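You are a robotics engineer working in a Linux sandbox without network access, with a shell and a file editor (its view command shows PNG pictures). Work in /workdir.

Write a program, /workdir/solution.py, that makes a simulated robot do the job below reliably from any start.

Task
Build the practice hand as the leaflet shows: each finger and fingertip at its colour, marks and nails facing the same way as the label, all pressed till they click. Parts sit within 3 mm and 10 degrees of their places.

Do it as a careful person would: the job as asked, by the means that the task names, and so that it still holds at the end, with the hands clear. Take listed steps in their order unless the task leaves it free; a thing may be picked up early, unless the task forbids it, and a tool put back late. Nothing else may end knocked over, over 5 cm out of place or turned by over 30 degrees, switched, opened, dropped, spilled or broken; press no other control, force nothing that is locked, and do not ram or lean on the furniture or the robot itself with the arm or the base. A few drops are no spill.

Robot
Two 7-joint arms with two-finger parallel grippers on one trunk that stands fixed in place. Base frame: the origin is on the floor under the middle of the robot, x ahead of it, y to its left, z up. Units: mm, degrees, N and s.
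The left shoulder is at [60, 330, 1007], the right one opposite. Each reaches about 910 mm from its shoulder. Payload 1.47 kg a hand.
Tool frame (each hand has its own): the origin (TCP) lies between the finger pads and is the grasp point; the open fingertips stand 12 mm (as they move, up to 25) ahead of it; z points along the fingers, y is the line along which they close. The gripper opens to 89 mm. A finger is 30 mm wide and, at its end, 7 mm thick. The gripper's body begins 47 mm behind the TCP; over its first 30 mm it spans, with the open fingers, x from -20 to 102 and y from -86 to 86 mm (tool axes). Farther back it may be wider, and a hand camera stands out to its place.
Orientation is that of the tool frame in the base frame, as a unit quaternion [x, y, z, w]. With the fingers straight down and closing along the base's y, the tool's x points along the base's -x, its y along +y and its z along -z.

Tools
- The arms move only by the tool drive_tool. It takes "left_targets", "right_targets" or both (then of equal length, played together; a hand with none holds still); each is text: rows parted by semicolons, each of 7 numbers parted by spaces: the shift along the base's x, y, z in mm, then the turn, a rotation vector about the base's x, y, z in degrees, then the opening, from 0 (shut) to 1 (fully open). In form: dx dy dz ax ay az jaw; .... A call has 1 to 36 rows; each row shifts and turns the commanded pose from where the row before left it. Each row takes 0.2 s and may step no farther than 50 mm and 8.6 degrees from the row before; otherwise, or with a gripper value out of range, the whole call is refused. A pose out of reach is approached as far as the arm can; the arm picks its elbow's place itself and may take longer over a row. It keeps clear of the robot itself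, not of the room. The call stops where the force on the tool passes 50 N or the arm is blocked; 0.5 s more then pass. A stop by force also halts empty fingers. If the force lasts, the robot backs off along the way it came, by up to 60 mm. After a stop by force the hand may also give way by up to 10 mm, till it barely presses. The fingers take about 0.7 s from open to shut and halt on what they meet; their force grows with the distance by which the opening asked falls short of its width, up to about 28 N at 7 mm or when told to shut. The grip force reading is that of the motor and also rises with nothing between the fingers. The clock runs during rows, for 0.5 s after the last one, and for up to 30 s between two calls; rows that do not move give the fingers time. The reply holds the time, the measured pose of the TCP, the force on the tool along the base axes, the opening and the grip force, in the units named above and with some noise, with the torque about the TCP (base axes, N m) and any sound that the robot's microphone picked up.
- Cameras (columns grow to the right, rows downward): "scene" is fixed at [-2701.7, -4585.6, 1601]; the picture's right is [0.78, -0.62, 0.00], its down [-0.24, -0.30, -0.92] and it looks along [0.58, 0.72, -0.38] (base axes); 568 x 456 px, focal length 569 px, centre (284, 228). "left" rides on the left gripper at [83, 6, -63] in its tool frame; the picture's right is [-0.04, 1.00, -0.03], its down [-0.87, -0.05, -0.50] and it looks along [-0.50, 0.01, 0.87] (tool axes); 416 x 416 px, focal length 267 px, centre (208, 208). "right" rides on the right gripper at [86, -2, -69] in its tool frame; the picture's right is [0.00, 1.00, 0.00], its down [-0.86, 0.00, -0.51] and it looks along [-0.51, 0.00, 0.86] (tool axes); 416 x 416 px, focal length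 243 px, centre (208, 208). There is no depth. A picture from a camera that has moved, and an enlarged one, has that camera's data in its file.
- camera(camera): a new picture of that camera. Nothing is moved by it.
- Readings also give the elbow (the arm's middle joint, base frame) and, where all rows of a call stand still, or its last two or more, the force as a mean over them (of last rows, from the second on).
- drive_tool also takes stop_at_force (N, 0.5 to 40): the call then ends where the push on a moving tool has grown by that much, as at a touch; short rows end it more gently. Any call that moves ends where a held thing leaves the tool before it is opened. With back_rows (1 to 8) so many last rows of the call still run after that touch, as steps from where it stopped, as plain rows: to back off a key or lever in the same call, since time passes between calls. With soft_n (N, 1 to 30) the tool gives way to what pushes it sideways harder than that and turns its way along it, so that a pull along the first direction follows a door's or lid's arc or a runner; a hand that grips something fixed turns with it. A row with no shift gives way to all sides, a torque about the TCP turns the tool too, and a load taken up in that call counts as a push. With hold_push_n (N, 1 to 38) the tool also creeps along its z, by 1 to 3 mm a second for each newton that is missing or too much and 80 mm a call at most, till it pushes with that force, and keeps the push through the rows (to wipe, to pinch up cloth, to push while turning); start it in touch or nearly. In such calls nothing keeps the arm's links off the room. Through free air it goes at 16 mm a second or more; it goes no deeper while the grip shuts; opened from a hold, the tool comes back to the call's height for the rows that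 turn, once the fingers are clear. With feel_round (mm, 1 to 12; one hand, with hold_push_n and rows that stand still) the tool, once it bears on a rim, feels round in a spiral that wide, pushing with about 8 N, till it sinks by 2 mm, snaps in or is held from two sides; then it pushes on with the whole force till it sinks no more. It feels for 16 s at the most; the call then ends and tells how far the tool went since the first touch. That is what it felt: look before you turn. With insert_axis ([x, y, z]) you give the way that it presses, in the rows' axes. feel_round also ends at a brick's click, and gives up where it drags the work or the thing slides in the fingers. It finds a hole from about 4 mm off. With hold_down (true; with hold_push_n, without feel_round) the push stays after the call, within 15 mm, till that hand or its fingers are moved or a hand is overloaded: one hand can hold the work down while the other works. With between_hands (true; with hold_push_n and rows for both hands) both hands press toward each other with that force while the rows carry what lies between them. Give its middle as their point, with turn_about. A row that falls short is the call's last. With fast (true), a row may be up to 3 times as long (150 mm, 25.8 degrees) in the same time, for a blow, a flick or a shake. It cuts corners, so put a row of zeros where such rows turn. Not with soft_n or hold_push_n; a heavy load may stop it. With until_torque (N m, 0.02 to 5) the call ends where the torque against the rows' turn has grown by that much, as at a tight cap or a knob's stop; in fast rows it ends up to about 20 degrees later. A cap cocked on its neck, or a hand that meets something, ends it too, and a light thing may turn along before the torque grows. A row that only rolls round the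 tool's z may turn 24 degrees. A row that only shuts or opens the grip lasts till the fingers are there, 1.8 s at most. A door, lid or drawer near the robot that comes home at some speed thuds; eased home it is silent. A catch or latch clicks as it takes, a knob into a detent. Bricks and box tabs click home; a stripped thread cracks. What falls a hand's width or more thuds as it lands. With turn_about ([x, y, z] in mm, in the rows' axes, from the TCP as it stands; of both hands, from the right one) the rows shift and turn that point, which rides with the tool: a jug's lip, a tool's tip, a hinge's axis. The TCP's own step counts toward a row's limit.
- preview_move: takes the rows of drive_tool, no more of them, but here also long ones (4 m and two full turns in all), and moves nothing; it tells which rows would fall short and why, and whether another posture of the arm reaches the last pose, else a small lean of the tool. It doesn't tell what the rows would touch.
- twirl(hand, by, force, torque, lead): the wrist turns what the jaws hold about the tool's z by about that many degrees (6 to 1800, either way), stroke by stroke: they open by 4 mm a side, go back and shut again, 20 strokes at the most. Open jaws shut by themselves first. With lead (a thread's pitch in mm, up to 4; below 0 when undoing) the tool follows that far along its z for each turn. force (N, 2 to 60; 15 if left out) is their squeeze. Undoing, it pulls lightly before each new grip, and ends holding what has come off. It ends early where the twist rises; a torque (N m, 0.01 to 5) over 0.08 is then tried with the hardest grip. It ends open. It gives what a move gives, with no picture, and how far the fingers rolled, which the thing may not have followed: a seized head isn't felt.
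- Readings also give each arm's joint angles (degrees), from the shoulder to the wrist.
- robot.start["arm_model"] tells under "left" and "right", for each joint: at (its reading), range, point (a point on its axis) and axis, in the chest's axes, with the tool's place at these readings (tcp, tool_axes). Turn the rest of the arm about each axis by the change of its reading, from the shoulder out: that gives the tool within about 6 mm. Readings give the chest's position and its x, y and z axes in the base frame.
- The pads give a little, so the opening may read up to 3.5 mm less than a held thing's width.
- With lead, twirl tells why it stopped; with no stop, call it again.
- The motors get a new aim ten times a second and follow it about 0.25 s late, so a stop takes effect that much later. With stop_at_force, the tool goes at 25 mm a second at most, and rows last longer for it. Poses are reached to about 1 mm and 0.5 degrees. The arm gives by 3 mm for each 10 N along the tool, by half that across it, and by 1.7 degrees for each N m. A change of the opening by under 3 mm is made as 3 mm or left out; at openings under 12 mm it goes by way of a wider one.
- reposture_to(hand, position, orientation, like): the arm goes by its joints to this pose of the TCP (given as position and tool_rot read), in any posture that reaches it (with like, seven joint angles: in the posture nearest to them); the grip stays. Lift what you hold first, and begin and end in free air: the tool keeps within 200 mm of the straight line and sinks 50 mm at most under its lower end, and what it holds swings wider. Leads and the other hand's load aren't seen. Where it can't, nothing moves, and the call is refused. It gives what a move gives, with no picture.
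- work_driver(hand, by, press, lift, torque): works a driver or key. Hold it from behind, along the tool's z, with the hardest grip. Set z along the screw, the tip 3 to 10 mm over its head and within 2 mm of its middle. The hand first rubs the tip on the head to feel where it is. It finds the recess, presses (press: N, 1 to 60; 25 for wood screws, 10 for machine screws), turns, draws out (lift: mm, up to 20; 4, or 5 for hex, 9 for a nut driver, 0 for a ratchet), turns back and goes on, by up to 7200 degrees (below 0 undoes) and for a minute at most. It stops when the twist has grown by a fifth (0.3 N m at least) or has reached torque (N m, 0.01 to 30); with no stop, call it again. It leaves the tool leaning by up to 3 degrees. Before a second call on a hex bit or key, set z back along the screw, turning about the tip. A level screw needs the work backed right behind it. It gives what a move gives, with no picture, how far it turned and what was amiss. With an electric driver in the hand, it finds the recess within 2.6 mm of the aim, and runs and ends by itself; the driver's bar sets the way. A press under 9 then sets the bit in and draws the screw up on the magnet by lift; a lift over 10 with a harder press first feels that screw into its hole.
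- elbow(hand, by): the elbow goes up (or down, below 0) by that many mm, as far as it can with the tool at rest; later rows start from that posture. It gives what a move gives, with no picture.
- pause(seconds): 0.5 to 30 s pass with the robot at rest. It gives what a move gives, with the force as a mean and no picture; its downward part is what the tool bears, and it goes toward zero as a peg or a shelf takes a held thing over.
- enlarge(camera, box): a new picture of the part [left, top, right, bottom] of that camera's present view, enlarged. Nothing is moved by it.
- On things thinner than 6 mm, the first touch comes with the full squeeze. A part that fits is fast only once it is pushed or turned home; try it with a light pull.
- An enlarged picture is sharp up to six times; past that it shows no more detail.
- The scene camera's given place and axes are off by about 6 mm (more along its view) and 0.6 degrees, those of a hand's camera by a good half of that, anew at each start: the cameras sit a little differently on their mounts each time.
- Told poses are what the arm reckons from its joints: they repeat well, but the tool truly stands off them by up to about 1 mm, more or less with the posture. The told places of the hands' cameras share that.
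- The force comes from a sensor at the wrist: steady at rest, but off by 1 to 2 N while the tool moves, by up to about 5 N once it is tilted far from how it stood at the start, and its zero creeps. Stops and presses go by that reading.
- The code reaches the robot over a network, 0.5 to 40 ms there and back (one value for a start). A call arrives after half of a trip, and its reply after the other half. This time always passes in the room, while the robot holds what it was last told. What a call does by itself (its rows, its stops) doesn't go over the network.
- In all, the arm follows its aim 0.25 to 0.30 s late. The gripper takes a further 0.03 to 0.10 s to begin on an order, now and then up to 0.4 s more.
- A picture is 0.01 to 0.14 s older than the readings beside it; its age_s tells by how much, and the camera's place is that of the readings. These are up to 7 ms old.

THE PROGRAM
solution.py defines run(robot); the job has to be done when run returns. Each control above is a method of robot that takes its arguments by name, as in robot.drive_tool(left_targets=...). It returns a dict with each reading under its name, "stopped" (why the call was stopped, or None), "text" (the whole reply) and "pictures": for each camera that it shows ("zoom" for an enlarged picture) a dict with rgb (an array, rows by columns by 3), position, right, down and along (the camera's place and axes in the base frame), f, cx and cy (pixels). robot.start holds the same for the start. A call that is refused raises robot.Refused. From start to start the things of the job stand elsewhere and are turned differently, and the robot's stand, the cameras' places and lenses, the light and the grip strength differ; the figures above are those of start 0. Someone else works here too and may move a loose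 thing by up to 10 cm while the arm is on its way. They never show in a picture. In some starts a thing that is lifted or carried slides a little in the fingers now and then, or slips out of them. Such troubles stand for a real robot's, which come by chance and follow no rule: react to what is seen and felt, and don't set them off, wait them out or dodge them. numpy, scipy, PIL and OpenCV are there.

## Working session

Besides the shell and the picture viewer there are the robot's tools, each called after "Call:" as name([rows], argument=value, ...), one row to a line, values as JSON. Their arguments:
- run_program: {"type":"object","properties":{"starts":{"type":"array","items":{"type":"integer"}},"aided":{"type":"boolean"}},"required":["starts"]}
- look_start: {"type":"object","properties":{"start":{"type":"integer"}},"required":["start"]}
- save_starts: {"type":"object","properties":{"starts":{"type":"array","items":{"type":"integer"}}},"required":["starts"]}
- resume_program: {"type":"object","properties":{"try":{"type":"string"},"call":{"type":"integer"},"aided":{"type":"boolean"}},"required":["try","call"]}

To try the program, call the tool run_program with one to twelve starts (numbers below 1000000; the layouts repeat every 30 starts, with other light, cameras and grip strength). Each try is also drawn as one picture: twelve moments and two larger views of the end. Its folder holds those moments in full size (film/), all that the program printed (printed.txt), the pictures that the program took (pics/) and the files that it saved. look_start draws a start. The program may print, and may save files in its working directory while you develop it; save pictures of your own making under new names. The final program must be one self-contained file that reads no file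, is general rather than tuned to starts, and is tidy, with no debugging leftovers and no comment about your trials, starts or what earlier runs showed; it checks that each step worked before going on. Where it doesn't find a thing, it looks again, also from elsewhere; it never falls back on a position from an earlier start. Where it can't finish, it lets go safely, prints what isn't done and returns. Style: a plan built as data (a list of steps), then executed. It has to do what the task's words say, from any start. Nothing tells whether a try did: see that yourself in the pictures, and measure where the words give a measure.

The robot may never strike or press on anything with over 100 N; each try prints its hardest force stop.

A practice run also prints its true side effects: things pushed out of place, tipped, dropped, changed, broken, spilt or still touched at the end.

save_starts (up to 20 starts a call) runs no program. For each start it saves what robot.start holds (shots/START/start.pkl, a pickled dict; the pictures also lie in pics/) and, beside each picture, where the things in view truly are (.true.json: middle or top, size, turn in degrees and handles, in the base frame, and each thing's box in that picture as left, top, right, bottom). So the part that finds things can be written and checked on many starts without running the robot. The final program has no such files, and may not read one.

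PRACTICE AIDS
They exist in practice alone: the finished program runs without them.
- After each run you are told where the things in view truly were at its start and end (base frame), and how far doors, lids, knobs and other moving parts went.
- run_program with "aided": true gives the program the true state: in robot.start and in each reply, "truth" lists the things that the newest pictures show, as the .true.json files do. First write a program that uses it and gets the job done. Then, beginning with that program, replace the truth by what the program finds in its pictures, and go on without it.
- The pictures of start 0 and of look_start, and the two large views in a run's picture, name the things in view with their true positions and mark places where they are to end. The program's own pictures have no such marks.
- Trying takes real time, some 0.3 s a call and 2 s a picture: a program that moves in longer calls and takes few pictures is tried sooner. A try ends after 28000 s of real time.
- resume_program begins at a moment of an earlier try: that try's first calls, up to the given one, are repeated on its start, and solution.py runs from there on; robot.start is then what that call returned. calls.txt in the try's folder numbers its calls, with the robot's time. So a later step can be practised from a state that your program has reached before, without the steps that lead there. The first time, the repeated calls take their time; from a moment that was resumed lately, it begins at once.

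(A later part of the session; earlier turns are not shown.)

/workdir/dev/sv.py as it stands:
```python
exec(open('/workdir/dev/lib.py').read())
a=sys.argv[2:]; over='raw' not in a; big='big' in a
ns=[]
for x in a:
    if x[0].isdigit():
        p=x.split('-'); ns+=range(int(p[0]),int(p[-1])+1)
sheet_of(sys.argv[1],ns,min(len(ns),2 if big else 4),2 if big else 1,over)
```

Call:
run_program(starts=[75,91,92,104,106,109,97,45,46,64,47,74], aided=true)

```text
start 75: the program ran to its end; ended at 1927 s after 761 calls; force stops 0; side effects: none; picture: runs/037_start75/film.png
truly, at the start (base frame, mm): practice hand stand middle [695.0, 114.0, 789.0], turned 165.0 degrees; plastic palm middle [644.0, 419.0, 789.0], turned -53.0 degrees; plastic thumb middle [779.0, -83.0, 775.0], turned 145.0 degrees; plastic index finger middle [720.0, -14.0, 781.0], turned -3.0 degrees; plastic long finger middle [703.0, -229.0, 813.0], turned 93.0 degrees; plastic ring finger middle [696.0, -79.0, 811.0], turned -87.0 degrees; plastic little finger middle [734.0, -159.0, 781.0], turned -140.0 degrees; red fingertip middle [617.0, -22.0, 780.0], turned 54.0 degrees; yellow fingertip middle [654.0, -204.0, 780.0], turned 62.0 degrees; teal fingertip middle [585.0, -130.0, 780.0], turned -83.0 degrees; purple fingertip middle [607.0, -201.0, 790.0], turned 96.0 degrees; pink fingertip middle [631.0, -58.0, 780.0], turned 123.0 degrees; pink parts board middle [658.0, -131.0, 776.0], turned -87.0 degrees; grey parts board middle [690.0, 359.0, 775.0], turned -98.0 degrees
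truly, at the end (base frame, mm): practice hand stand middle [659.0, 135.0, 789.0], turned 162.0 degrees; plastic palm middle [674.0, 130.0, 846.0], turned 162.0 degrees; plastic thumb middle [723.0, 114.0, 874.0], turned 161.0 degrees; plastic index finger middle [692.0, 124.0, 926.0], turned 162.0 degrees; plastic long finger middle [670.0, 132.0, 930.0], turned 162.0 degrees; plastic ring finger middle [648.0, 139.0, 928.0], turned 162.0 degrees; plastic little finger middle [626.0, 146.0, 920.0], turned 163.0 degrees; red fingertip middle [723.0, 115.0, 910.0], turned 161.0 degrees; yellow fingertip middle [692.0, 125.0, 970.0], turned 162.0 degrees; teal fingertip middle [670.0, 132.0, 979.0], turned 161.0 degrees; purple fingertip middle [648.0, 139.0, 974.0], turned 162.0 degrees; pink fingertip middle [626.0, 147.0, 959.0], turned 162.0 degrees
truly, parts that move: acetone pump slides from 0 (shut) to 8 (open) mm: -0 at the start, -0 to -0 on the way, -0 at the end
red finger: there was no room to take it
real 2435s cpu 313s 261MB

start 91: the program ran to its end; ended at 2144 s after 883 calls; force stops 0; side effects: none; picture: runs/037_start91/film.png
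truly, at the start (base frame, mm): practice hand stand middle [607.0, 75.0, 785.0], turned -157.0 degrees; plastic palm middle [572.0, 364.0, 784.0], turned -26.0 degrees; plastic thumb middle [515.0, -56.0, 776.0], turned 49.0 degrees; plastic index finger middle [657.0, -77.0, 776.0], turned -9.0 degrees; plastic long finger middle [643.0, -268.0, 809.0], turned -85.0 degrees; plastic ring finger middle [630.0, -119.0, 806.0], turned -92.0 degrees; plastic little finger middle [664.0, -154.0, 776.0], turned -151.0 degrees; red fingertip middle [583.0, -125.0, 776.0], turned 158.0 degrees; yellow fingertip middle [577.0, -291.0, 776.0], turned -130.0 degrees; teal fingertip middle [608.0, -264.0, 776.0], turned 124.0 degrees; purple fingertip middle [594.0, -85.0, 776.0], turned -1.0 degrees; pink fingertip middle [475.0, -227.0, 770.0], turned -177.0 degrees; pink parts board middle [594.0, -172.0, 771.0], turned -85.0 degrees; grey parts board middle [619.0, 306.0, 771.0], turned -87.0 degrees; gel brush middle [731.0, -47.0, 766.0], turned -89.0 degrees; gel brush middle [763.0, -32.0, 766.0], turned -89.0 degrees
truly, at the end (base frame, mm): practice hand stand middle [607.0, 75.0, 785.0], turned -156.0 degrees; plastic palm middle [622.0, 82.0, 842.0], turned -156.0 degrees; plastic thumb middle [668.0, 102.0, 869.0], turned -155.0 degrees; plastic index finger middle [639.0, 89.0, 921.0], turned -156.0 degrees; plastic long finger middle [618.0, 80.0, 926.0], turned -154.0 degrees; plastic ring finger middle [597.0, 70.0, 923.0], turned -155.0 degrees; plastic little finger middle [576.0, 61.0, 916.0], turned -153.0 degrees; red fingertip middle [668.0, 103.0, 906.0], turned -156.0 degrees; yellow fingertip middle [639.0, 90.0, 966.0], turned -153.0 degrees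; teal fingertip middle [618.0, 80.0, 975.0], turned -153.0 degrees; purple fingertip middle [596.0, 71.0, 970.0], turned -155.0 degrees; pink fingertip middle [575.0, 61.0, 955.0], turned -154.0 degrees; practice hand leaflet middle [581.0, 664.0, 894.0], turned -89.0 degrees
truly, parts that move: acetone pump slides from 0 (shut) to 8 (open) mm: -0 at the start, -0 to -0 on the way, -0 at the end; pink curing lamp sixty second button slides from 0 (shut) to 3 (open) mm: -0 at the start, -0 to -0 on the way, -0 at the end; pink curing lamp thirty second button slides from 0 (shut) to 3 (open) mm: -0 at the start, -0 to -0 on the way, -0 at the end
yellow finger: the yellow finger is no longer in the grip
pink finger: it has shifted in the grip
purple finger: it did not click
purple finger: it has shifted in the grip
purple tip: there was no room to take it
real 2717s cpu 354s 266MB

start 92: the program ran to its end; ended at 1674 s after 674 calls; force stops 0; side effects: none; picture: runs/037_start92/film.png
truly, at the start (base frame, mm): practice hand stand middle [635.0, 9.0, 792.0], turned -111.0 degrees; plastic palm middle [665.0, 180.0, 831.0], turned 109.0 degrees; plastic thumb middle [729.0, -315.0, 782.0], turned 42.0 degrees; plastic index finger middle [687.0, -157.0, 812.0], turned 87.0 degrees; plastic long finger middle [690.0, -107.0, 816.0], turned 87.0 degrees; plastic ring finger middle [678.0, -307.0, 814.0], turned -88.0 degrees; plastic little finger middle [684.0, -207.0, 806.0], turned -93.0 degrees; red fingertip middle [609.0, -170.0, 793.0], turned 93.0 degrees; yellow fingertip middle [662.0, -383.0, 777.0], turned -84.0 degrees; teal fingertip middle [566.0, -182.0, 783.0], turned -65.0 degrees; purple fingertip middle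 [573.0, -256.0, 783.0], turned -164.0 degrees; pink fingertip middle [575.0, -126.0, 783.0], turned -146.0 degrees; pink parts board middle [644.0, -205.0, 779.0], turned -93.0 degrees
truly, at the end (base frame, mm): practice hand stand middle [635.0, 9.0, 792.0], turned -112.0 degrees; plastic palm middle [640.0, 23.0, 849.0], turned -111.0 degrees; plastic thumb middle [659.0, 71.0, 877.0], turned -111.0 degrees; plastic index finger middle [647.0, 41.0, 929.0], turned -113.0 degrees; plastic long finger middle [639.0, 19.0, 933.0], turned -109.0 degrees; plastic ring finger middle [630.0, -2.0, 931.0], turned -111.0 degrees; plastic little finger middle [622.0, -23.0, 923.0], turned -114.0 degrees; red fingertip middle [659.0, 72.0, 913.0], turned -111.0 degrees; yellow fingertip middle [647.0, 41.0, 973.0], turned -113.0 degrees; teal fingertip middle [638.0, 20.0, 982.0], turned -112.0 degrees; purple fingertip middle [630.0, -2.0, 977.0], turned -111.0 degrees; pink fingertip middle [622.0, -23.0, 962.0], turned -111.0 degrees
yellow finger: the yellow finger is no longer in the grip
red finger: the red finger is no longer in the grip
purple finger: the purple finger is no longer in the grip
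real 2245s cpu 285s 259MB

start 104: the program ran to its end; ended at 1747 s after 733 calls; force stops 0; side effects: none; picture: runs/037_start104/film.png
truly, at the start (base frame, mm): practice hand stand middle [698.0, 1.0, 790.0], turned -69.0 degrees; plastic palm middle [749.0, 256.0, 790.0], turned -111.0 degrees; plastic thumb middle [533.0, -321.0, 782.0], turned 65.0 degrees; plastic index finger middle [627.0, -120.0, 782.0], turned 130.0 degrees; plastic long finger middle [632.0, -329.0, 814.0], turned -101.0 degrees; plastic ring finger middle [661.0, -181.0, 812.0], turned 88.0 degrees; plastic little finger middle [687.0, -226.0, 782.0], turned -47.0 degrees; red fingertip middle [547.0, -191.0, 781.0], turned -27.0 degrees; yellow fingertip middle [561.0, -130.0, 781.0], turned -69.0 degrees; teal fingertip middle [605.0, -207.0, 781.0], turned -106.0 degrees; purple fingertip middle [537.0, -238.0, 781.0], turned -142.0 degrees; pink fingertip middle [587.0, -261.0, 781.0], turned -152.0 degrees; pink parts board middle [612.0, -223.0, 777.0], turned -101.0 degrees
truly, at the end (base frame, mm): practice hand stand middle [649.0, -3.0, 790.0], turned -77.0 degrees; plastic palm middle [646.0, 12.0, 847.0], turned -77.0 degrees; plastic index finger middle [642.0, 30.0, 927.0], turned -77.0 degrees; plastic ring finger middle [652.0, -15.0, 929.0], turned -76.0 degrees; plastic little finger middle [657.0, -37.0, 922.0], turned -75.0 degrees; red fingertip middle [664.0, 204.0, 785.0], turned 92.0 degrees; yellow fingertip middle [641.0, 31.0, 971.0], turned -77.0 degrees; teal fingertip middle [646.0, 8.0, 980.0], turned -76.0 degrees; purple fingertip middle [537.0, -238.0, 781.0], turned -143.0 degrees; pink fingertip middle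 [586.0, -261.0, 781.0], turned -152.0 degrees
truly, parts that move: acetone pump slides from 0 (shut) to 8 (open) mm: -0 at the start, -0 to -0 on the way, -0 at the end
palm: it would not go in
red finger: the red finger is no longer in the grip
red tip: the red tip is no longer in the grip
Stopped: the red tip is nowhere to be seen. Not done: fit part red tip, fit part pink tip, fit part purple tip, put stand back, inspect
real 2167s cpu 271s 267MB

start 106: the program ran to its end; ended at 1513 s after 656 calls; force stops 0; side effects: none; picture: runs/037_start106/film.png
truly, at the start (base frame, mm): practice hand stand middle [681.0, 228.0, 792.0], turned -27.0 degrees; plastic palm middle [635.0, 453.0, 791.0], turned 50.0 degrees; plastic thumb middle [600.0, -169.0, 777.0], turned -4.0 degrees; plastic index finger middle [631.0, 112.0, 783.0], turned 41.0 degrees; plastic long finger middle [687.0, 60.0, 816.0], turned 103.0 degrees; plastic ring finger middle [722.0, -86.0, 813.0], turned 108.0 degrees; plastic little finger middle [699.0, 12.0, 806.0], turned -83.0 degrees; red fingertip middle [607.0, 30.0, 792.0], turned 115.0 degrees; yellow fingertip middle [603.0, -46.0, 783.0], turned 94.0 degrees; teal fingertip middle [584.0, 97.0, 783.0], turned 95.0 degrees; purple fingertip middle [613.0, -89.0, 783.0], turned -128.0 degrees; pink fingertip middle [598.0, -17.0, 792.0], turned 96.0 degrees; grey parts board middle [623.0, 420.0, 778.0], turned -77.0 degrees; pink parts board middle [660.0, 2.0, 778.0], turned -77.0 degrees
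truly, at the end (base frame, mm): practice hand stand middle [681.0, 228.0, 792.0], turned -27.0 degrees; plastic palm middle [667.0, 236.0, 849.0], turned -27.0 degrees; plastic thumb middle [622.0, 259.0, 876.0], turned -28.0 degrees; plastic index finger middle [651.0, 244.0, 928.0], turned -26.0 degrees; plastic long finger middle [671.0, 234.0, 933.0], turned -26.0 degrees; plastic ring finger middle [691.0, 223.0, 930.0], turned -27.0 degrees; plastic little finger middle [712.0, 213.0, 923.0], turned -24.0 degrees; red fingertip middle [622.0, 259.0, 912.0], turned -28.0 degrees; yellow fingertip middle [651.0, 244.0, 973.0], turned -26.0 degrees; teal fingertip middle [671.0, 233.0, 982.0], turned -27.0 degrees; purple fingertip middle [692.0, 222.0, 977.0], turned -26.0 degrees; pink fingertip middle [712.0, 212.0, 961.0], turned -27.0 degrees
palm: the pads met something on their way down
yellow finger: the yellow finger is no longer in the grip
real 2070s cpu 260s 251MB

start 109: the program ran to its end; ended at 1576 s after 620 calls; force stops 0; side effects: none; picture: runs/037_start109/film.png
truly, at the start (base frame, mm): practice hand stand middle [720.0, 101.0, 777.0], turned -83.0 degrees; plastic palm middle [748.0, 227.0, 816.0], turned 167.0 degrees; plastic thumb middle [633.0, -317.0, 763.0], turned -98.0 degrees; plastic index finger middle [764.0, -17.0, 766.0], turned 48.0 degrees; plastic long finger middle [710.0, -215.0, 801.0], turned 86.0 degrees; plastic ring finger middle [708.0, -65.0, 798.0], turned 91.0 degrees; plastic little finger middle [680.0, -169.0, 768.0], turned 164.0 degrees; red fingertip middle [635.0, -177.0, 768.0], turned -115.0 degrees; yellow fingertip middle [681.0, -84.0, 768.0], turned 168.0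 degrees; teal fingertip middle [595.0, -77.0, 768.0], turned -119.0 degrees; purple fingertip middle [597.0, -208.0, 768.0], turned 178.0 degrees; pink fingertip middle [669.0, -31.0, 768.0], turned 62.0 degrees; grey parts board middle [691.0, 280.0, 763.0], turned -86.0 degrees; pink parts board middle [669.0, -116.0, 763.0], turned -89.0 degrees
truly, at the end (base frame, mm): practice hand stand middle [683.0, 124.0, 777.0], turned -96.0 degrees; plastic palm middle [685.0, 140.0, 834.0], turned -96.0 degrees; plastic thumb middle [691.0, 190.0, 861.0], turned -97.0 degrees; plastic index finger middle [687.0, 158.0, 913.0], turned -95.0 degrees; plastic long finger middle [685.0, 135.0, 918.0], turned -94.0 degrees; plastic ring finger middle [682.0, 112.0, 915.0], turned -96.0 degrees; plastic little finger middle [680.0, 90.0, 908.0], turned -96.0 degrees; red fingertip middle [690.0, 191.0, 898.0], turned -99.0 degrees; yellow fingertip middle [687.0, 159.0, 958.0], turned -91.0 degrees; teal fingertip middle [684.0, 135.0, 967.0], turned -93.0 degrees; purple fingertip middle [682.0, 113.0, 961.0], turned -97.0 degrees; pink fingertip middle [679.0, 89.0, 947.0], turned -97.0 degrees
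truly, parts that move: acetone pump slides from 0 (shut) to 8 (open) mm: -0 at the start, -0 to -0 on the way, -0 at the end
pink finger: there was no room to take it
real 2203s cpu 282s 255MB

start 97: the program ran to its end; ended at 1433 s after 597 calls; force stops 0; side effects: none; picture: runs/037_start97/film.png
truly, at the start (base frame, mm): practice hand stand middle [618.0, 196.0, 781.0], turned -68.0 degrees; plastic palm middle [530.0, 466.0, 781.0], turned -148.0 degrees; plastic thumb middle [717.0, -146.0, 773.0], turned -29.0 degrees; plastic index finger middle [674.0, 91.0, 773.0], turned -166.0 degrees; plastic ring finger middle [660.0, 27.0, 803.0], turned -79.0 degrees; red fingertip middle [609.0, 24.0, 772.0], turned 146.0 degrees; teal fingertip middle [548.0, 40.0, 772.0], turned 163.0 degrees; purple fingertip middle [568.0, -8.0, 772.0], turned 121.0 degrees; grey parts board middle [556.0, 407.0, 767.0], turned -69.0 degrees; gel brush middle [721.0, 141.0, 763.0], turned -85.0 degrees; pink parts board middle [630.0, -30.0, 768.0], turned -79.0 degrees; practice nail middle [667.0, 442.0, 770.0], turned -91.0 degrees
truly, at the end (base frame, mm): practice hand stand middle [618.0, 197.0, 781.0], turned -67.0 degrees; plastic palm middle [612.0, 211.0, 839.0], turned -67.0 degrees; plastic thumb middle [593.0, 259.0, 866.0], turned -69.0 degrees; plastic index finger middle [605.0, 229.0, 918.0], turned -68.0 degrees; plastic long finger middle [614.0, 207.0, 923.0], turned -67.0 degrees; plastic ring finger middle [623.0, 186.0, 920.0], turned -66.0 degrees; plastic little finger middle [632.0, 165.0, 913.0], turned -67.0 degrees; red fingertip middle [592.0, 259.0, 902.0], turned -69.0 degrees; yellow fingertip middle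 [605.0, 229.0, 963.0], turned -69.0 degrees; teal fingertip middle [614.0, 207.0, 971.0], turned -65.0 degrees; purple fingertip middle [623.0, 185.0, 967.0], turned -67.0 degrees; pink fingertip middle [631.0, 165.0, 951.0], turned -67.0 degrees; grey parts board middle [556.0, 408.0, 768.0], turned -69.0 degrees
truly, parts that move: pink curing lamp sixty second button slides from 0 (shut) to 3 (open) mm: -0 at the start, -0 to -0 on the way, -0 at the end; acetone pump slides from 0 (shut) to 8 (open) mm: -0 at the start, -0 to -0 on the way, -0 at the end; pink curing lamp ten second button slides from 0 (shut) to 3 (open) mm: -0 at the start, -0 to -0 on the way, -0 at the end; pink curing lamp thirty second button slides from 0 (shut) to 3 (open) mm: -0 at the start, -0 to -0 on the way, -0 at the end
real 2029s cpu 270s 255MB

start 45: the program ran to its end; ended at 2000 s after 832 calls; force stops 0; side effects: none; picture: runs/037_start45/film.png
truly, at the start (base frame, mm): practice hand stand middle [695.0, 114.0, 789.0], turned 165.0 degrees; plastic palm middle [644.0, 419.0, 789.0], turned -53.0 degrees; plastic thumb middle [779.0, -83.0, 775.0], turned 145.0 degrees; plastic index finger middle [720.0, -14.0, 781.0], turned -3.0 degrees; plastic long finger middle [703.0, -229.0, 813.0], turned 93.0 degrees; plastic ring finger middle [696.0, -79.0, 811.0], turned -87.0 degrees; plastic little finger middle [734.0, -159.0, 781.0], turned -140.0 degrees; red fingertip middle [617.0, -22.0, 780.0], turned 54.0 degrees; yellow fingertip middle [654.0, -204.0, 780.0], turned 62.0 degrees; teal fingertip middle [585.0, -130.0, 780.0], turned -83.0 degrees; purple fingertip middle [607.0, -201.0, 790.0], turned 96.0 degrees; pink fingertip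 middle [631.0, -58.0, 780.0], turned 123.0 degrees; pink parts board middle [658.0, -131.0, 776.0], turned -87.0 degrees; grey parts board middle [690.0, 359.0, 775.0], turned -98.0 degrees
truly, at the end (base frame, mm): practice hand stand middle [649.0, 141.0, 789.0], turned 161.0 degrees; plastic palm middle [664.0, 136.0, 846.0], turned 161.0 degrees; plastic index finger middle [681.0, 129.0, 926.0], turned 161.0 degrees; plastic ring finger middle [638.0, 144.0, 928.0], turned 161.0 degrees; plastic little finger middle [616.0, 152.0, 920.0], turned 163.0 degrees; red fingertip middle [601.0, 252.0, 784.0], turned 155.0 degrees; teal fingertip middle [660.0, 137.0, 979.0], turned 161.0 degrees; pink fingertip middle [635.0, -54.0, 780.0], turned 122.0 degrees
truly, parts that move: acetone pump slides from 0 (shut) to 8 (open) mm: -0 at the start, -0 to -0 on the way, -0 at the end
red tip: there was no room to take it
Stopped: the red tip would not go home. Not done: fit part red tip, fit part pink tip, fit part purple tip, put stand back, inspect
real 2520s cpu 339s 257MB

start 46: the program ran to its end; ended at 3089 s after 981 calls; force stops 0; side effects: none; picture: runs/037_start46/film.png
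truly, at the start (base frame, mm): practice hand stand middle [681.0, 228.0, 792.0], turned -27.0 degrees; plastic palm middle [635.0, 453.0, 791.0], turned 50.0 degrees; plastic thumb middle [600.0, -169.0, 777.0], turned -4.0 degrees; plastic index finger middle [631.0, 112.0, 783.0], turned 41.0 degrees; plastic long finger middle [687.0, 60.0, 816.0], turned 103.0 degrees; plastic ring finger middle [722.0, -86.0, 813.0], turned 108.0 degrees; plastic little finger middle [699.0, 12.0, 806.0], turned -83.0 degrees; red fingertip middle [607.0, 30.0, 792.0], turned 115.0 degrees; teal fingertip middle [584.0, 97.0, 783.0], turned 95.0 degrees; pink fingertip middle [598.0, -17.0, 792.0], turned 96.0 degrees; grey parts board middle [623.0, 420.0, 778.0], turned -77.0 degrees; practice nail middle [831.0, 348.0, 780.0], turned -110.0 degrees; practice nail middle [821.0, 451.0, 780.0], turned -122.0 degrees
truly, at the end (base frame, mm): practice hand stand middle [681.0, 228.0, 792.0], turned -27.0 degrees; plastic palm middle [667.0, 235.0, 849.0], turned -27.0 degrees; plastic thumb middle [622.0, 259.0, 876.0], turned -27.0 degrees; plastic index finger middle [650.0, 244.0, 928.0], turned -27.0 degrees; plastic long finger middle [671.0, 233.0, 933.0], turned -27.0 degrees; plastic ring finger middle [691.0, 223.0, 930.0], turned -26.0 degrees; plastic little finger middle [712.0, 213.0, 923.0], turned -27.0 degrees; red fingertip middle [607.0, 29.0, 792.0], turned 115.0 degrees; yellow fingertip middle [608.0, 245.0, 777.0], turned 13.0 degrees; teal fingertip middle [671.0, 233.0, 981.0], turned -26.0 degrees; pink fingertip middle [598.0, -17.0, 792.0], turned 96.0 degrees
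palm: it would not go in
red finger: the grip missed it
yellow tip: there was no room to take it
Stopped: the yellow tip would not go home. Not done: fit part yellow tip, fit part red tip, fit part pink tip, fit part purple tip, put stand back, inspect
real 4073s cpu 1212s 274MB

start 64: the program ran to its end; ended at 1302 s after 535 calls; force stops 0; side effects: none; picture: runs/037_start64/film.png
truly, at the start (base frame, mm): practice hand stand middle [541.0, 75.0, 791.0], turned 48.0 degrees; plastic palm middle [763.0, 304.0, 785.0], turned -152.0 degrees; plastic thumb middle [565.0, -275.0, 782.0], turned 113.0 degrees; plastic index finger middle [580.0, -129.0, 809.0], turned -96.0 degrees; plastic long finger middle [622.0, -103.0, 815.0], turned 60.0 degrees; plastic ring finger middle [505.0, -261.0, 811.0], turned -115.0 degrees; plastic little finger middle [607.0, -196.0, 782.0], turned 137.0 degrees; red fingertip middle [564.0, -32.0, 782.0], turned -142.0 degrees; yellow fingertip middle [528.0, -148.0, 782.0], turned 114.0 degrees; teal fingertip middle [469.0, -236.0, 782.0], turned 24.0 degrees; purple fingertip middle [486.0, -178.0, 791.0], turned 73.0 degrees; pink fingertip middle [513.0, -63.0, 782.0], turned -171.0 degrees; pink parts board middle [538.0, -172.0, 777.0], turned -119.0 degrees; grey parts board middle [644.0, 306.0, 777.0], turned -99.0 degrees; cotton pad middle [717.0, -279.0, 771.0], its own corners [[694.0, -244.0, 770.0], [683.0, -292.0, 770.0], [740.0, -314.0, 771.0], [751.0, -265.0, 771.0]], 100% lying open; cotton pad middle [700.0, -346.0, 771.0], its own corners [[671.0, -315.0, 770.0], [669.0, -366.0, 770.0], [729.0, -377.0, 770.0], [731.0, -326.0, 770.0]], 100% lying open
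truly, at the end (base frame, mm): practice hand stand middle [580.0, 65.0, 791.0], turned 62.0 degrees; plastic palm middle [573.0, 51.0, 848.0], turned 62.0 degrees; plastic thumb middle [549.0, 6.0, 875.0], turned 65.0 degrees; plastic index finger middle [564.0, 34.0, 927.0], turned 62.0 degrees; plastic long finger middle [575.0, 55.0, 932.0], turned 62.0 degrees; plastic ring finger middle [586.0, 75.0, 929.0], turned 61.0 degrees; plastic little finger middle [596.0, 95.0, 922.0], turned 62.0 degrees; red fingertip middle [549.0, 5.0, 912.0], turned 63.0 degrees; yellow fingertip middle [564.0, 34.0, 972.0], turned 62.0 degrees; teal fingertip middle [575.0, 54.0, 981.0], turned 63.0 degrees; purple fingertip middle [586.0, 75.0, 975.0], turned 64.0 degrees; pink fingertip middle [597.0, 95.0, 960.0], turned 62.0 degrees
palm: the stand has moved
pink tip: it has shifted in the grip
real 1891s cpu 257s 252MB

start 47: the program ran to its end; ended at 2293 s after 981 calls; force stops 0; side effects: none; picture: runs/037_start47/film.png
truly, at the start (base frame, mm): practice hand stand middle [592.0, 92.0, 774.0], turned 76.0 degrees; plastic palm middle [697.0, 332.0, 774.0], turned -154.0 degrees; plastic thumb middle [564.0, -255.0, 760.0], turned -106.0 degrees; plastic index finger middle [622.0, -33.0, 766.0], turned -101.0 degrees; plastic long finger middle [716.0, -237.0, 798.0], turned 98.0 degrees; plastic ring finger middle [694.0, -88.0, 796.0], turned -82.0 degrees; plastic little finger middle [732.0, -154.0, 766.0], turned 164.0 degrees; red fingertip middle [606.0, -111.0, 765.0], turned -173.0 degrees; yellow fingertip middle [574.0, -66.0, 765.0], turned -140.0 degrees; teal fingertip middle [624.0, -182.0, 765.0], turned 83.0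 degrees; purple fingertip middle [562.0, -173.0, 759.0], turned 110.0 degrees; pink fingertip middle [615.0, -229.0, 765.0], turned 138.0 degrees; grey parts board middle [674.0, 280.0, 760.0], turned -98.0 degrees; pink parts board middle [662.0, -144.0, 761.0], turned -82.0 degrees
truly, at the end (base frame, mm): practice hand stand middle [611.0, 95.0, 774.0], turned 60.0 degrees; plastic palm middle [603.0, 82.0, 831.0], turned 60.0 degrees; plastic thumb middle [577.0, 37.0, 859.0], turned 61.0 degrees; plastic index finger middle [593.0, 65.0, 911.0], turned 60.0 degrees; plastic long finger middle [605.0, 85.0, 915.0], turned 62.0 degrees; plastic ring finger middle [616.0, 105.0, 913.0], turned 61.0 degrees; plastic little finger middle [628.0, 125.0, 905.0], turned 60.0 degrees; red fingertip middle [577.0, 37.0, 895.0], turned 60.0 degrees; yellow fingertip middle [593.0, 65.0, 955.0], turned 59.0 degrees; teal fingertip middle [605.0, 85.0, 964.0], turned 60.0 degrees; purple fingertip middle [617.0, 105.0, 959.0], turned 60.0 degrees; pink fingertip middle [628.0, 125.0, 944.0], turned 59.0 degrees
truly, parts that move: acetone pump slides from 0 (shut) to 8 (open) mm: -0 at the start, -0 to -0 on the way, -0 at the end
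palm: the stand has moved
yellow finger: the pads met something on their way down
yellow finger: the yellow finger is no longer in the grip
purple finger: the purple finger is no longer in the grip
red tip: it has shifted in the grip
pink tip: it has shifted in the grip
real 2878s cpu 416s 269MB

start 74: the program ran to its end; ended at 1403 s after 566 calls; force stops 0; side effects: none; picture: runs/037_start74/film.png
truly, at the start (base frame, mm): practice hand stand middle [698.0, 1.0, 790.0], turned -69.0 degrees; plastic palm middle [749.0, 256.0, 790.0], turned -111.0 degrees; plastic thumb middle [533.0, -321.0, 782.0], turned 65.0 degrees; plastic index finger middle [627.0, -120.0, 782.0], turned 130.0 degrees; plastic long finger middle [632.0, -329.0, 814.0], turned -101.0 degrees; plastic ring finger middle [661.0, -181.0, 812.0], turned 88.0 degrees; plastic little finger middle [687.0, -226.0, 782.0], turned -47.0 degrees; red fingertip middle [547.0, -191.0, 781.0], turned -27.0 degrees; yellow fingertip middle [561.0, -130.0, 781.0], turned -69.0 degrees; teal fingertip middle [605.0, -207.0, 781.0], turned -106.0 degrees; purple fingertip middle [537.0, -238.0, 781.0], turned -142.0 degrees; pink fingertip middle [587.0, -261.0, 781.0], turned -152.0 degrees; pink parts board middle [612.0, -223.0, 777.0], turned -101.0 degrees; instrument tray middle [689.0, -569.0, 782.0], turned -55.0 degrees; cotton pad middle [780.0, -403.0, 771.0], its own corners [[751.0, -373.0, 770.0], [749.0, -423.0, 770.0], [809.0, -434.0, 770.0], [811.0, -384.0, 770.0]], 100% lying open
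truly, at the end (base frame, mm): practice hand stand middle [662.0, -1.0, 790.0], turned -78.0 degrees; plastic palm middle [659.0, 15.0, 847.0], turned -79.0 degrees; plastic thumb middle [649.0, 65.0, 875.0], turned -78.0 degrees; plastic index finger middle [655.0, 33.0, 927.0], turned -79.0 degrees; plastic long finger middle [660.0, 10.0, 932.0], turned -79.0 degrees; plastic ring finger middle [664.0, -12.0, 929.0], turned -77.0 degrees; plastic little finger middle [669.0, -35.0, 922.0], turned -80.0 degrees; red fingertip middle [648.0, 65.0, 912.0], turned -80.0 degrees; yellow fingertip middle [655.0, 33.0, 971.0], turned -80.0 degrees; teal fingertip middle [659.0, 10.0, 980.0], turned -79.0 degrees; purple fingertip middle [664.0, -12.0, 975.0], turned -78.0 degrees; pink fingertip middle [668.0, -35.0, 960.0], turned -78.0 degrees
palm: it would not go in
real 2036s cpu 253s 252MB
```

```bash
cd /workdir && cat dev/lg.sh; dev/lg.sh 037_start104 "red tip" | cut -c1-170 | head -60
```

```text
#!/bin/bash
# lg.sh run part
d=$(ls -d /workdir/runs/*$1 | tail -1)
sed -n "/PART $2/,/DONE $2/p" $d/log.txt | grep -v "jaw [1-9]" | sed 's/; the commanded pose.*measured one//; s/stopped in row [0-9]* ([a-z]* hand): //; s/{.beyond[^}]*}//; s/  */ /g; s/\[ /[/g' | awk '{k=$3 $4 $5 $7; if($3=="grip" && k==p) next; if($3=="grip") p=k; if($3=="next") p=""; print}' | cut -d' ' -f2- | cut -c1-170
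1273 c534 PART red tip
1273 c534 grip right w17 lean 59 twist 49 padend [6.5 0.5 4.5] total 13.8
1288 c538 see v137 red tip -0.41 REJECTED d[0.1 -0.5 -0.9] r[-1.7 -0.4 -0.3] err[-68 5 0]
1288 c538 HUNT red tip [547.8 -191.7 781.6]
1288 c539 REPOSTURE [38 20 -37 118 69 77 -112] got [40 20 -39 118 69 78 -112] [516.0, -109.3, 905.7] 
1290 c540 REPOSTURE [27 13 -18 100 34 84 -80] got [25 13 -17 100 34 84 -80] [510.3, -123.7, 994.5] 
1292 c541 REPOSTURE [15 6 0 82 0 92 -49] got [15 6 0 82 0 92 -49] [542.9, -199.1, 1132.0] 
1305 c548 see v140 red tip -0.46 REJECTED d[-0.2 -0.5 -0.3] r[-1.2 0.7 1.6] err[-68 4 0]
1305 c548 see v140 red tip 0.72 d[6.5 -74.5 6. ] r[-111.6 -99.2 -30.1] err[1 -1 0]
1305 c548 grip left w17 lean 29 twist 143 padend [0.2 1. 10. ] total 13.6
1326 c553 see v141 red tip 0.48 d[0.2 -0. 1.6] r[0.3 0.1 -1.4] err[0 1 0]
1326 c553 grip left w17 lean 30 twist 143 padend [0.2 1. 10. ] total 13.6
1336 c556 feel -1.9 off [0.4 -0.2 -1.9] F [-0.4 0.2 0.5]
1339 c558 jaw 0 -> 15.6 F [0.2 0.4 0. ]
1339 c559 inhand v142 0.13 d[0.1 -0.7 0.3] r[-2. -2.9 0.7] err[0 1 0]
1343 c561 next spot [665. 205. 767.5] z[0 0 100] yaw30 lean 59 twist -59 cam high
1343 c562 ! ['heard: thud']
1343 c562 STOP None the held thing left the tool
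1348 c562 push None the held thing left the tool moved [2.6 29. 140. ] 12.3deg F [-0.2 0. 0. ] op 0.0
1348 c562 SETBACK the red tip is no longer in the grip
1349 c563 SETBACK the red tip is no longer in the grip
1349 c563 HUNT red tip [618. -161.7 984.7]
1370 c570 see v145 red tip -0.46 REJECTED d[-0.8 0.5 -0.1] r[0.2 0.7 0.3] err[-12 -86 -9]
1370 c570 see v145 red tip 0.55 d[-29. -4.1 99.3] r[-89.8 -5.3 -21.9] err[1 -1 0]
1370 c570 grip left w17 lean 11 twist -134 padend [7.5 2. 4.1] total 8.3
1389 c574 see v146 red tip 0.50 d[1.5 -0.2 -0.3] r[0.8 -2.4 0.9] err[0 0 -1]
1389 c574 grip left w17 lean 8 twist -133 padend [7.5 2. 4.1] total 8.4
1398 c577 feel -1.6 off [0. 0.1 -1.6] F [-0.3 0. 0.4]
1401 c579 jaw 0 -> 16.3 F [-0.4 0.1 -0.2]
1401 c580 inhand v147 0.42 d[0.5 -0.4 0.1] r[0.1 -2. -0.9] err[0 0 0]
1405 c582 next spot [665. 205. 767.5] z[0 0 100] yaw90 lean 12 twist 117 cam low
1417 c586 inhand v148 0.17 d[-0.5 -0.1 0. ] r[-0.1 1.3 -0.2] err[1 0 0]
1422 c587 feel -0.3 off [-0.2 -0.2 -0.3] F [-0.6 0.1 0.6]
1425 c589 grip left w17 lean 0 twist -78 padend [-8. 0. 6.] total 1.4
1435 c592 see v149 red tip 0.29 REJECTED d[-1.6 0.8 -0.3] r[0.3 1.1 1.7] err[1 0 0]
1435 c592 HUNT red tip [665.3 205. 785. ]
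1449 c599 see v152 red tip 0.20 REJECTED d[-1.3 0.5 -1.4] r[0.3 0.5 2. ] err[1 0 -1]
1449 c599 see v152 red tip 0.20 REJECTED d[-1.2 0.5 -1.4] r[0.2 0.1 1.8] err[1 0 -1]
1465 c607 see v156 palm board 0.67 d[0.2 0.2 -1. ] r[-0. -0. 0.1] 
1465 c607 see v156 red tip 0.27 REJECTED d[-0.9 1.1 -1. ] r[2. 0.5 -2.5] err[1 0 -1]
1465 c607 see v156 red tip 0.27 REJECTED d[-1.2 0.9 -1.3] r[1.6 0.9 -0.5] err[1 0 -1]
1478 c613 see v159 red tip 0.24 REJECTED d[-1.1 0.5 -1.3] r[0.3 0.4 0.9] err[1 0 -1]
1478 c613 see v159 red tip 0.25 REJECTED d[-1.1 0.5 -1.6] r[0.3 0.4 1.3] err[1 0 -2]
1494 c619 see v162 red tip 0.37 REJECTED d[-0.9 -0.5 -1.8] r[-1.9 0.7 -0.9] err[1 0 -2]
1494 c619 see v162 red tip 0.37 REJECTED d[-1.1 -0. -1.5] r[-0.4 1.4 -0.5] err[1 0 -1]
1511 c625 see v165 red tip 0.35 REJECTED d[-1.1 0.4 -1.3] r[0.8 -0.3 4.7] err[1 0 -1]
1511 c625 see v165 red tip 0.35 REJECTED d[-1.2 0.3 -1.4] r[0.5 -0.1 4.7] err[1 0 -1]
1525 c631 see v168 red tip 0.27 REJECTED d[-0.7 0.6 -1.4] r[0.4 -0.7 1.2] err[1 0 -1]
1525 c631 see v168 red tip 0.27 REJECTED d[-0.6 0.6 -1.2] r[0.5 -1.3 1.4] err[1 0 -1]
1540 c637 see v171 red tip 0.34 REJECTED d[-0.7 0.7 -1.2] r[0.7 -1.1 2.1] err[1 0 -1]
1540 c637 see v171 red tip 0.35 REJECTED d[-1. 0.7 -1.2] r[0.4 -0.4 1.5] err[1 0 -1]
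1556 c644 see v174 red tip 0.00 REJECTED d[0. 0. 0.] r[0. 0. 0.] err[1 1 0]
1556 c644 see v174 red tip -1.00 REJECTED None 
1570 c650 see v177 red tip 0.00 REJECTED d[0. 0. 0.] r[0. 0. 0.] err[1 1 0]
1570 c650 see v177 red tip -1.00 REJECTED None 
1580 c655 REPOSTURE [6 39 0 39 0 102 86] got [6 38 -1 40 0 102 86] [676.7, 267.9, 1102.0] 
1586 c657 see v180 red tip 0.00 REJECTED d[0. 0. 0.] r[0. 0. 0.] err[1 1 0]
1586 c657 see v180 red tip -1.00 REJECTED None 
1586 c658 REPOSTURE [-6 -9 -4 107 -11 49 66] got [-1 -9 -8 107 -12 49 67] [602.9, 449.9, 1166.0] 
1587 c659 REPOSTURE [-10 16 0 84 0 80 57] got [-10 16 1 84 0 80 58] [611.5, 424.6, 1042.2] 
```

```bash
cd /workdir && dev/lg.sh 037_start45 "red tip" | cut -c1-170 | head -40; echo ......; dev/lg.sh 037_start46 "yellow tip" | cut -c1-170 | head -50
```

```text
1069 c442 PART red tip
1089 c452 see v96 rack 0.68 d[2.4 0. -0.2] r[0.1 -0.1 0.1] err[0 -2 -2]
1089 c452 see v96 stand 0.64 d[0.2 -0.2 0.6] r[0. -0. -0.5] 
1089 c452 see v96 red tip 0.59 d[-0.2 0.9 0.4] r[-0.5 -0.1 -5.3] err[-1 -1 -1]
1089 c452 see v96 pink tip 0.65 d[-0.2 1.1 -0.9] r[0.1 -1.6 -1.9] err[-1 -1 -1]
1089 c452 HUNT red tip [616.2 -22.9 779.1]
1103 c458 see v99 red tip 0.65 d[0.2 0.1 -0.1] r[-0.1 -0.2 -0.3] err[-1 -1 -1]
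1113 c460 REPOSTURE [15 -28 -18 105 -14 99 -1] got [14 -28 -17 105 -14 99 -1] [379.8, -424.4, 1193.7] 
1114 c461 REPOSTURE [-18 -3 0 88 0 95 -19] got [-16 -2 -3 88 0 95 -19] [486.9, -473.0, 1160.2] 
1117 c462 jaw 0 -> 0.0 F [0.1 0.1 -0.5]
1128 c464 feel None off [0.7 0.4 0. ] F [-0.4 -0.5 -0.3]
1136 c467 HUNT stand [650.9 135.8 788.5]
1138 c469 REPOSTURE [32 34 0 85 0 61 92] got [32 34 0 85 0 61 92] [584.2, 0.6, 879.0] 
1159 c476 see v102 stand 0.65 d[-0.8 1.8 0.4] r[0.1 -0. 0.4] 
1159 c476 PUSHED stand [-10. 17.3 0. ] [-3.6 6.7 0.3]
1178 c479 feel None off [0.8 -0.6 -0. ] F [-0.4 -0.6 -0.4]
1187 c482 HUNT stand [650.7 140.9 788.8]
1203 c488 REPOSTURE [17 -10 5 120 -32 41 5] got [14 -10 8 120 -31 41 4] [579.2, 174.3, 1092.7] 
1204 c489 REPOSTURE [22 11 0 104 0 65 -24] got [22 11 1 104 0 65 -24] [544.4, 129.2, 963.6] 
1209 c491 see v105 stand 0.68 d[0.1 3. 0. ] r[-0. 0. 0.7] 
1209 c491 PUSHED stand [-5.5 15. 0. ] [-1.6 4.3 0. ]
1228 c494 feel None off [-0.2 0.3 0.4] F [-0.1 -0.6 -0.1]
1236 c497 HUNT stand [649. 141.6 788.8]
1259 c504 see v108 stand 0.68 d[-1.2 2.1 -0.2] r[0. 0. 0.7] 
1259 c504 PUSHED stand [-4.1 11.3 0. ] [-0.1 1. -0.2]
1278 c507 feel None off [-0.5 0.3 -0.4] F [-0.3 -0.8 -0.5]
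1286 c510 HUNT stand [648.8 140.8 788.6]
1287 c512 REPOSTURE [32 34 0 85 0 61 92] got [33 34 -1 86 0 61 92] [584.2, -0.2, 878.1] 
1295 c514 REPOSTURE [22 -32 -19 104 -17 103 4] got [20 -31 -18 104 -17 102 4] [362.7, 414.4, 1210.1] 
1296 c515 REPOSTURE [-18 -3 0 88 0 95 -18] got [-17 -2 -2 88 0 95 -18] [487.2, 472.9, 1160.3] 
1311 c521 see v111 stand 0.64 d[-1.2 1.2 0.2] r[-0. 0. -0.] 
1311 c521 PUSHED stand [-4. 6.9 0. ] [0.1 0. 0.2]
1311 c521 SETBACK there was no room to take it
1314 c522 grip right w17 lean 31 twist -65 padend [1. 0.2 10. ] total 19.4
1329 c526 see v112 red tip 0.38 d[-0.1 -1. -1.3] r[0.7 1.2 5.7] err[-1 1 -1]
1329 c526 grip right w17 lean 30 twist -64 padend [1. 0.1 10. ] total 19.4
1338 c529 feel -1.0 off [0.7 -0. -1. ] F [0.3 -0.3 0. ]
1340 c531 jaw 0 -> 16.4 F [-0.6 -2.2 -0.1]
1340 c532 inhand v113 0.29 d[0.8 0.7 -1.3] r[-1.1 2.6 -14.4] err[1 -1 0]
1345 c534 next spot [590. 25. 766.6] z[0 0 100] yaw-90 lean 57 twist 76 cam high
......
946 c400 PART yellow tip
946 c400 grip left w17 lean 10 twist 41 padend [-3.9 -0.3 -7.7] total 17.8
954 c403 see v88 yellow tip 0.66 d[-0.2 -0.4 0.2] r[-0.5 0.6 0.1] err[1 0 -1]
954 c403 grip left w17 lean 9 twist 41 padend [-3.9 -0.3 -3.7] total 18.4
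962 c406 feel -0.7 off [-0.2 -0.2 -0.7] F [0.1 0.6 1.1]
964 c408 jaw 0 -> 16.7 F [0.4 0.5 0.4]
964 c409 inhand v89 0.53 d[0.6 0.6 -0.4] r[-0.8 -1.5 3. ] err[1 0 -1]
968 c411 next spot [573.7 200.2 775.8] z[-50 -87 0] yaw-30 lean 9 twist -105 cam low
976 c414 inhand v90 0.57 d[1. 0.5 0.3] r[1.4 -3.1 -0.3] err[0 0 -1]
980 c415 feel 1.4 off [-0.1 -0.3 1.4] F [0.6 0. 0.4]
983 c417 grip left w17 lean 60 twist 77 padend [6.5 0.4 4.5] total 10.5
995 c421 see v91 yellow tip -0.26 REJECTED d[3.8 1.8 3.2] r[-18.5 12.4 177.7] err[-23 -7 -1]
995 c421 HUNT yellow tip [565.3 184.9 775.8]
1009 c428 see v94 yellow tip -0.37 REJECTED d[-1.9 2. 0.6] r[5.5 7.4 -6.2] err[-32 -21 -1]
1009 c428 see v94 yellow tip 0.52 d[6. -7.4 -23.7] r[31.5 6.3 2.1] err[-4 -7 6]
1009 c428 grip left w17 lean 55 twist 106 padend [6.5 0.3 4.5] total 10.3
1026 c432 see v95 yellow tip -0.38 REJECTED d[0.4 -0.6 -0.3] r[-1.8 -0.2 5.2] err[-12 -24 6]
1026 c432 HUNT yellow tip [593.2 199.3 782.7]
1042 c440 see v98 yellow tip -0.36 REJECTED d[-1.2 0.4 -0.4] r[-0.6 3.2 1.1] err[-12 -24 5]
1042 c440 see v98 yellow tip 0.74 d[-3.9 -4.5 -22.3] r[30.8 -1.6 -0.6] err[1 0 -1]
1063 c448 see v102 stand 0.68 d[0.4 0. 0.3] r[-0. -0. 0.] 
1063 c448 see v102 yellow tip 0.75 d[-0.7 0.1 -0.2] r[-0.6 1.2 -1.9] 
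1063 c448 HUNT yellow tip [605.2 224.2 775.4]
1078 c454 see v105 yellow tip 0.76 d[0.8 0. -0. ] r[0.5 -1.2 1.3] err[0 0 -1]
1113 c456 REPOSTURE [11 -26 -16 105 -12 98 -3] got [11 -26 -16 105 -12 97 -3] [387.6, -427.9, 1182.3] 
1114 c457 REPOSTURE [-18 -3 0 88 0 95 -18] got [-17 -3 -1 88 0 94 -18] [486.9, -472.5, 1159.1] 
1118 c458 jaw 0 -> 0.0 F [0.6 -0.4 -0.7]
1130 c461 feel None off [0.3 -0.7 0.5] F [0.9 -0.5 -1. ]
1140 c464 HUNT yellow tip [601.5 251.1 775.8]
1168 c474 see v108 yellow tip 0.70 d[-0. -8.8 9.6] r[-20. 0.5 -1.8] err[0 0 -1]
1168 c474 PUSHED yellow tip [-4.9 27.6 0. ] [3.1 21. 0.1]
1168 c474 SETBACK there was no room to take it
1191 c483 see v112 stand 0.73 d[-0.1 -0. 0.6] r[0. 0. -0.1] 
1191 c483 see v112 yellow tip 0.76 d[0.9 0.3 0.2] r[1.4 -1.3 0.1] err[1 0 -1]
1191 c483 HUNT yellow tip [608.7 245.2 776.3]
1205 c489 see v115 yellow tip 0.77 d[0.3 -0.1 0.3] r[-0.5 -1.5 3. ] err[1 0 -1]
1205 c489 SETBACK there was no room to take it
1250 c498 see v119 stand 0.69 d[0.1 0.3 -0.2] r[0. -0. -0.] 
1250 c498 see v119 yellow tip 0.74 d[-0.6 -0.6 -0.5] r[-1.4 1.8 0. ] err[1 0 -1]
1250 c498 HUNT yellow tip [608.7 245.4 776.2]
1265 c504 see v122 yellow tip 0.76 d[0.2 0.6 0.7] r[0.7 -1.2 0.1] err[0 0 -1]
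1265 c504 SETBACK there was no room to take it
1312 c513 see v126 stand 0.72 d[-0.2 -0.7 0. ] r[-0. -0. 0.1] 
1312 c513 see v126 yellow tip 0.76 d[0.1 0.3 -0.3] r[0.6 0.6 -2. ] err[0 0 -1]
1312 c513 HUNT yellow tip [608.3 245. 776.3]
1326 c519 see v129 yellow tip 0.77 d[-0.1 -0.6 -0.1] r[-0.4 -0.1 1. ] err[1 0 -1]
1326 c519 SETBACK there was no room to take it
1355 c521 REPOSTURE [16 11 0 97 0 72 140] got [18 11 -1 97 0 72 140] [571.2, 179.0, 1003.4] 
1372 c529 see v133 stand 0.70 d[0.2 0.9 0.1] r[0. 0. -0.] 
1372 c529 see v133 yellow tip 0.77 d[0.5 -0.2 -0.1] r[0.1 -0.3 -0.9] err[1 0 -1]
```

```bash
cd /workdir && export OMP_NUM_THREADS=1 && dev/lg.sh 037_start45 "red tip" | cut -c1-170 | sed -n 40,90p; python3 dev/sv.py 037_start104 149-156
```

```text
1345 c534 next spot [590. 25. 766.6] z[0 0 100] yaw-90 lean 57 twist 76 cam high
1353 c536 inhand v114 0.35 d[-0. 0. -0.5] r[0. 0.5 4.1] err[0 0 1]
1357 c537 feel 0.5 off [0.6 -0.1 0.5] F [-0.2 -0.5 0.1]
1360 c539 grip left w17 lean 0 twist 134 padend [-7.7 -2.1 1.5] total 5.0
1377 c544 see v115 red tip 0.43 d[0.4 0.4 -0.2] r[-0.2 0.3 -0.6] err[0 -1 0]
1386 c547 feel -1.7 off [0.2 -0.2 -1.7] F [0. 0.5 0.5]
1388 c549 jaw 0 -> 16.4 F [0.3 0.6 -0.4]
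1388 c550 inhand v116 0.45 d[-1.4 0.3 -0.4] r[-0. 1.8 2.2] err[0 0 0]
1392 c552 next spot [590. 25. 766.6] z[0 0 100] yaw180 lean 2 twist 43 cam low
1395 c554 REPOSTURE [-59 -28 72 86 36 74 115] got [-60 -29 72 86 36 74 115] [503.3, -11.7, 1236.3] 
1397 c555 REPOSTURE [-15 0 36 86 18 70 124] got [-22 0 43 86 18 70 124] [560.7, 71.0, 1218.0] 
1399 c556 REPOSTURE [29 29 0 86 0 65 134] got [30 28 0 86 0 65 134] [588.7, 33.4, 919.4] 
1405 c558 inhand v117 0.42 d[0.2 0.1 -0.2] r[-0.4 -0.2 0.9] err[1 -1 -1]
1410 c559 feel -0.7 off [0.4 -0.4 -0.7] F [0.5 0.4 0.2]
1413 c561 grip left w17 lean 0 twist 44 padend [-7.7 -2.1 1.5] total 7.1
1417 c564 see v118 red tip 0.40 d[-0.4 0.6 -0.2] r[0.2 -0.7 -3.1] err[2 -1 0]
1417 c564 grip left w17 lean 1 twist 41 padend [-7.7 -2.1 1.5] total 7.1
1426 c567 feel 2.7 off [-0.3 -0.1 2.7] F [0.1 0.7 -0.2]
1428 c569 jaw 0 -> 16.4 F [-0.1 0.5 -0.5]
1428 c570 inhand v119 0.43 d[-1.1 0.2 -0.1] r[-0.2 3. 2.8] err[1 -1 0]
1432 c572 next spot [610. 265. 766.6] z[0 0 100] yaw30 lean 3 twist -130 cam low
1440 c574 inhand v120 0.49 d[0.1 -0. -0.1] r[0.1 0.3 -0.4] err[0 -2 0]
1445 c575 feel -0.4 off [-0.1 -0.3 -0.4] F [0. 0.4 0.2]
1448 c577 grip left w17 lean 0 twist -128 padend [-7.7 -2.1 1.5] total 7.4
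1452 c580 see v121 red tip 0.49 d[0.8 -0.2 -0.2] r[-0.6 0.1 -0.8] err[0 -2 0]
1452 c580 grip left w17 lean 1 twist -128 padend [-7.7 -2.1 1.5] total 7.4
1462 c583 feel -1.9 off [0. 0.7 -1.9] F [-0.1 0.8 0.2]
1464 c585 jaw 0 -> 16.4 F [-0.2 0.5 0.3]
1464 c586 inhand v122 0.57 d[-1.8 -0.3 -0.4] r[-0.5 4.1 1.2] err[0 -2 0]
1468 c588 next spot [740. 240. 766.6] z[0 0 100] yaw90 lean 4 twist -68 cam low
1475 c590 inhand v123 0.58 d[0.4 0. -0.2] r[-0.2 -0.6 -0.2] err[1 -3 -1]
1479 c591 feel -0.5 off [0. -0.1 -0.5] F [0.4 0.5 0.2]
1482 c593 grip left w17 lean 0 twist -67 padend [-7.7 -2.1 1.5] total 7.6
1488 c597 see v124 red tip 0.56 d[1. -0.4 -0.2] r[-0.8 -0.1 -0.7] err[0 -3 0]
1488 c597 grip left w17 lean 1 twist -68 padend [-7.7 -2.1 1.5] total 7.6
1497 c600 feel None off [0.4 0.4 -1.6] F [-0.5 0.8 2.1]
1499 c602 jaw 0 -> 16.4 F [0.2 0.3 1.2]
1499 c603 inhand v125 0.60 d[-1.1 1. -0.4] r[-0. 1. 1.8] err[0 -3 0]
1504 c605 next spot [740. 240. 766.6] z[0 0 100] yaw180 lean 1 twist 20 cam low
1510 c608 inhand v126 0.19 d[0. -0. -0.1] r[-0.3 0.5 -0.5] err[2 -1 -1]
1514 c609 feel -0.2 off [0.4 0.1 -0.2] F [-0.3 0.6 0.2]
1517 c611 grip left w17 lean 0 twist 22 padend [-7.7 -2.1 1.5] total 6.7
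1522 c614 see v127 red tip 0.37 d[0.1 -0.2 -0.2] r[-0.3 0. -0.9] err[2 -2 0]
1531 c617 feel -1.6 off [0.2 0.4 -1.6] F [0.1 0.4 -0.1]
1534 c619 jaw 0 -> 16.4 F [-0.1 0.6 -0.2]
1534 c620 inhand v128 0.39 d[-1.1 0.4 -0.3] r[-0.1 2.2 2. ] err[3 -1 0]
1538 c622 next spot [590. 25. 766.6] z[0 0 100] yaw0 lean 2 twist -137 cam low
1546 c624 inhand v129 0.44 d[-0. -0.2 -0.1] r[-0.2 0.9 -0.6] err[-2 -1 0]
1551 c625 feel -0.4 off [0.5 0.3 -0.4] F [0.2 0.4 -0.1]
1554 c627 grip left w17 lean 0 twist -135 padend [-7.7 -2.1 6. ] total 8.5
1558 c630 see v130 red tip 0.50 d[2. 0.9 -0.3] r[-0.1 0.5 -1.9] err[-1 -1 0]
```

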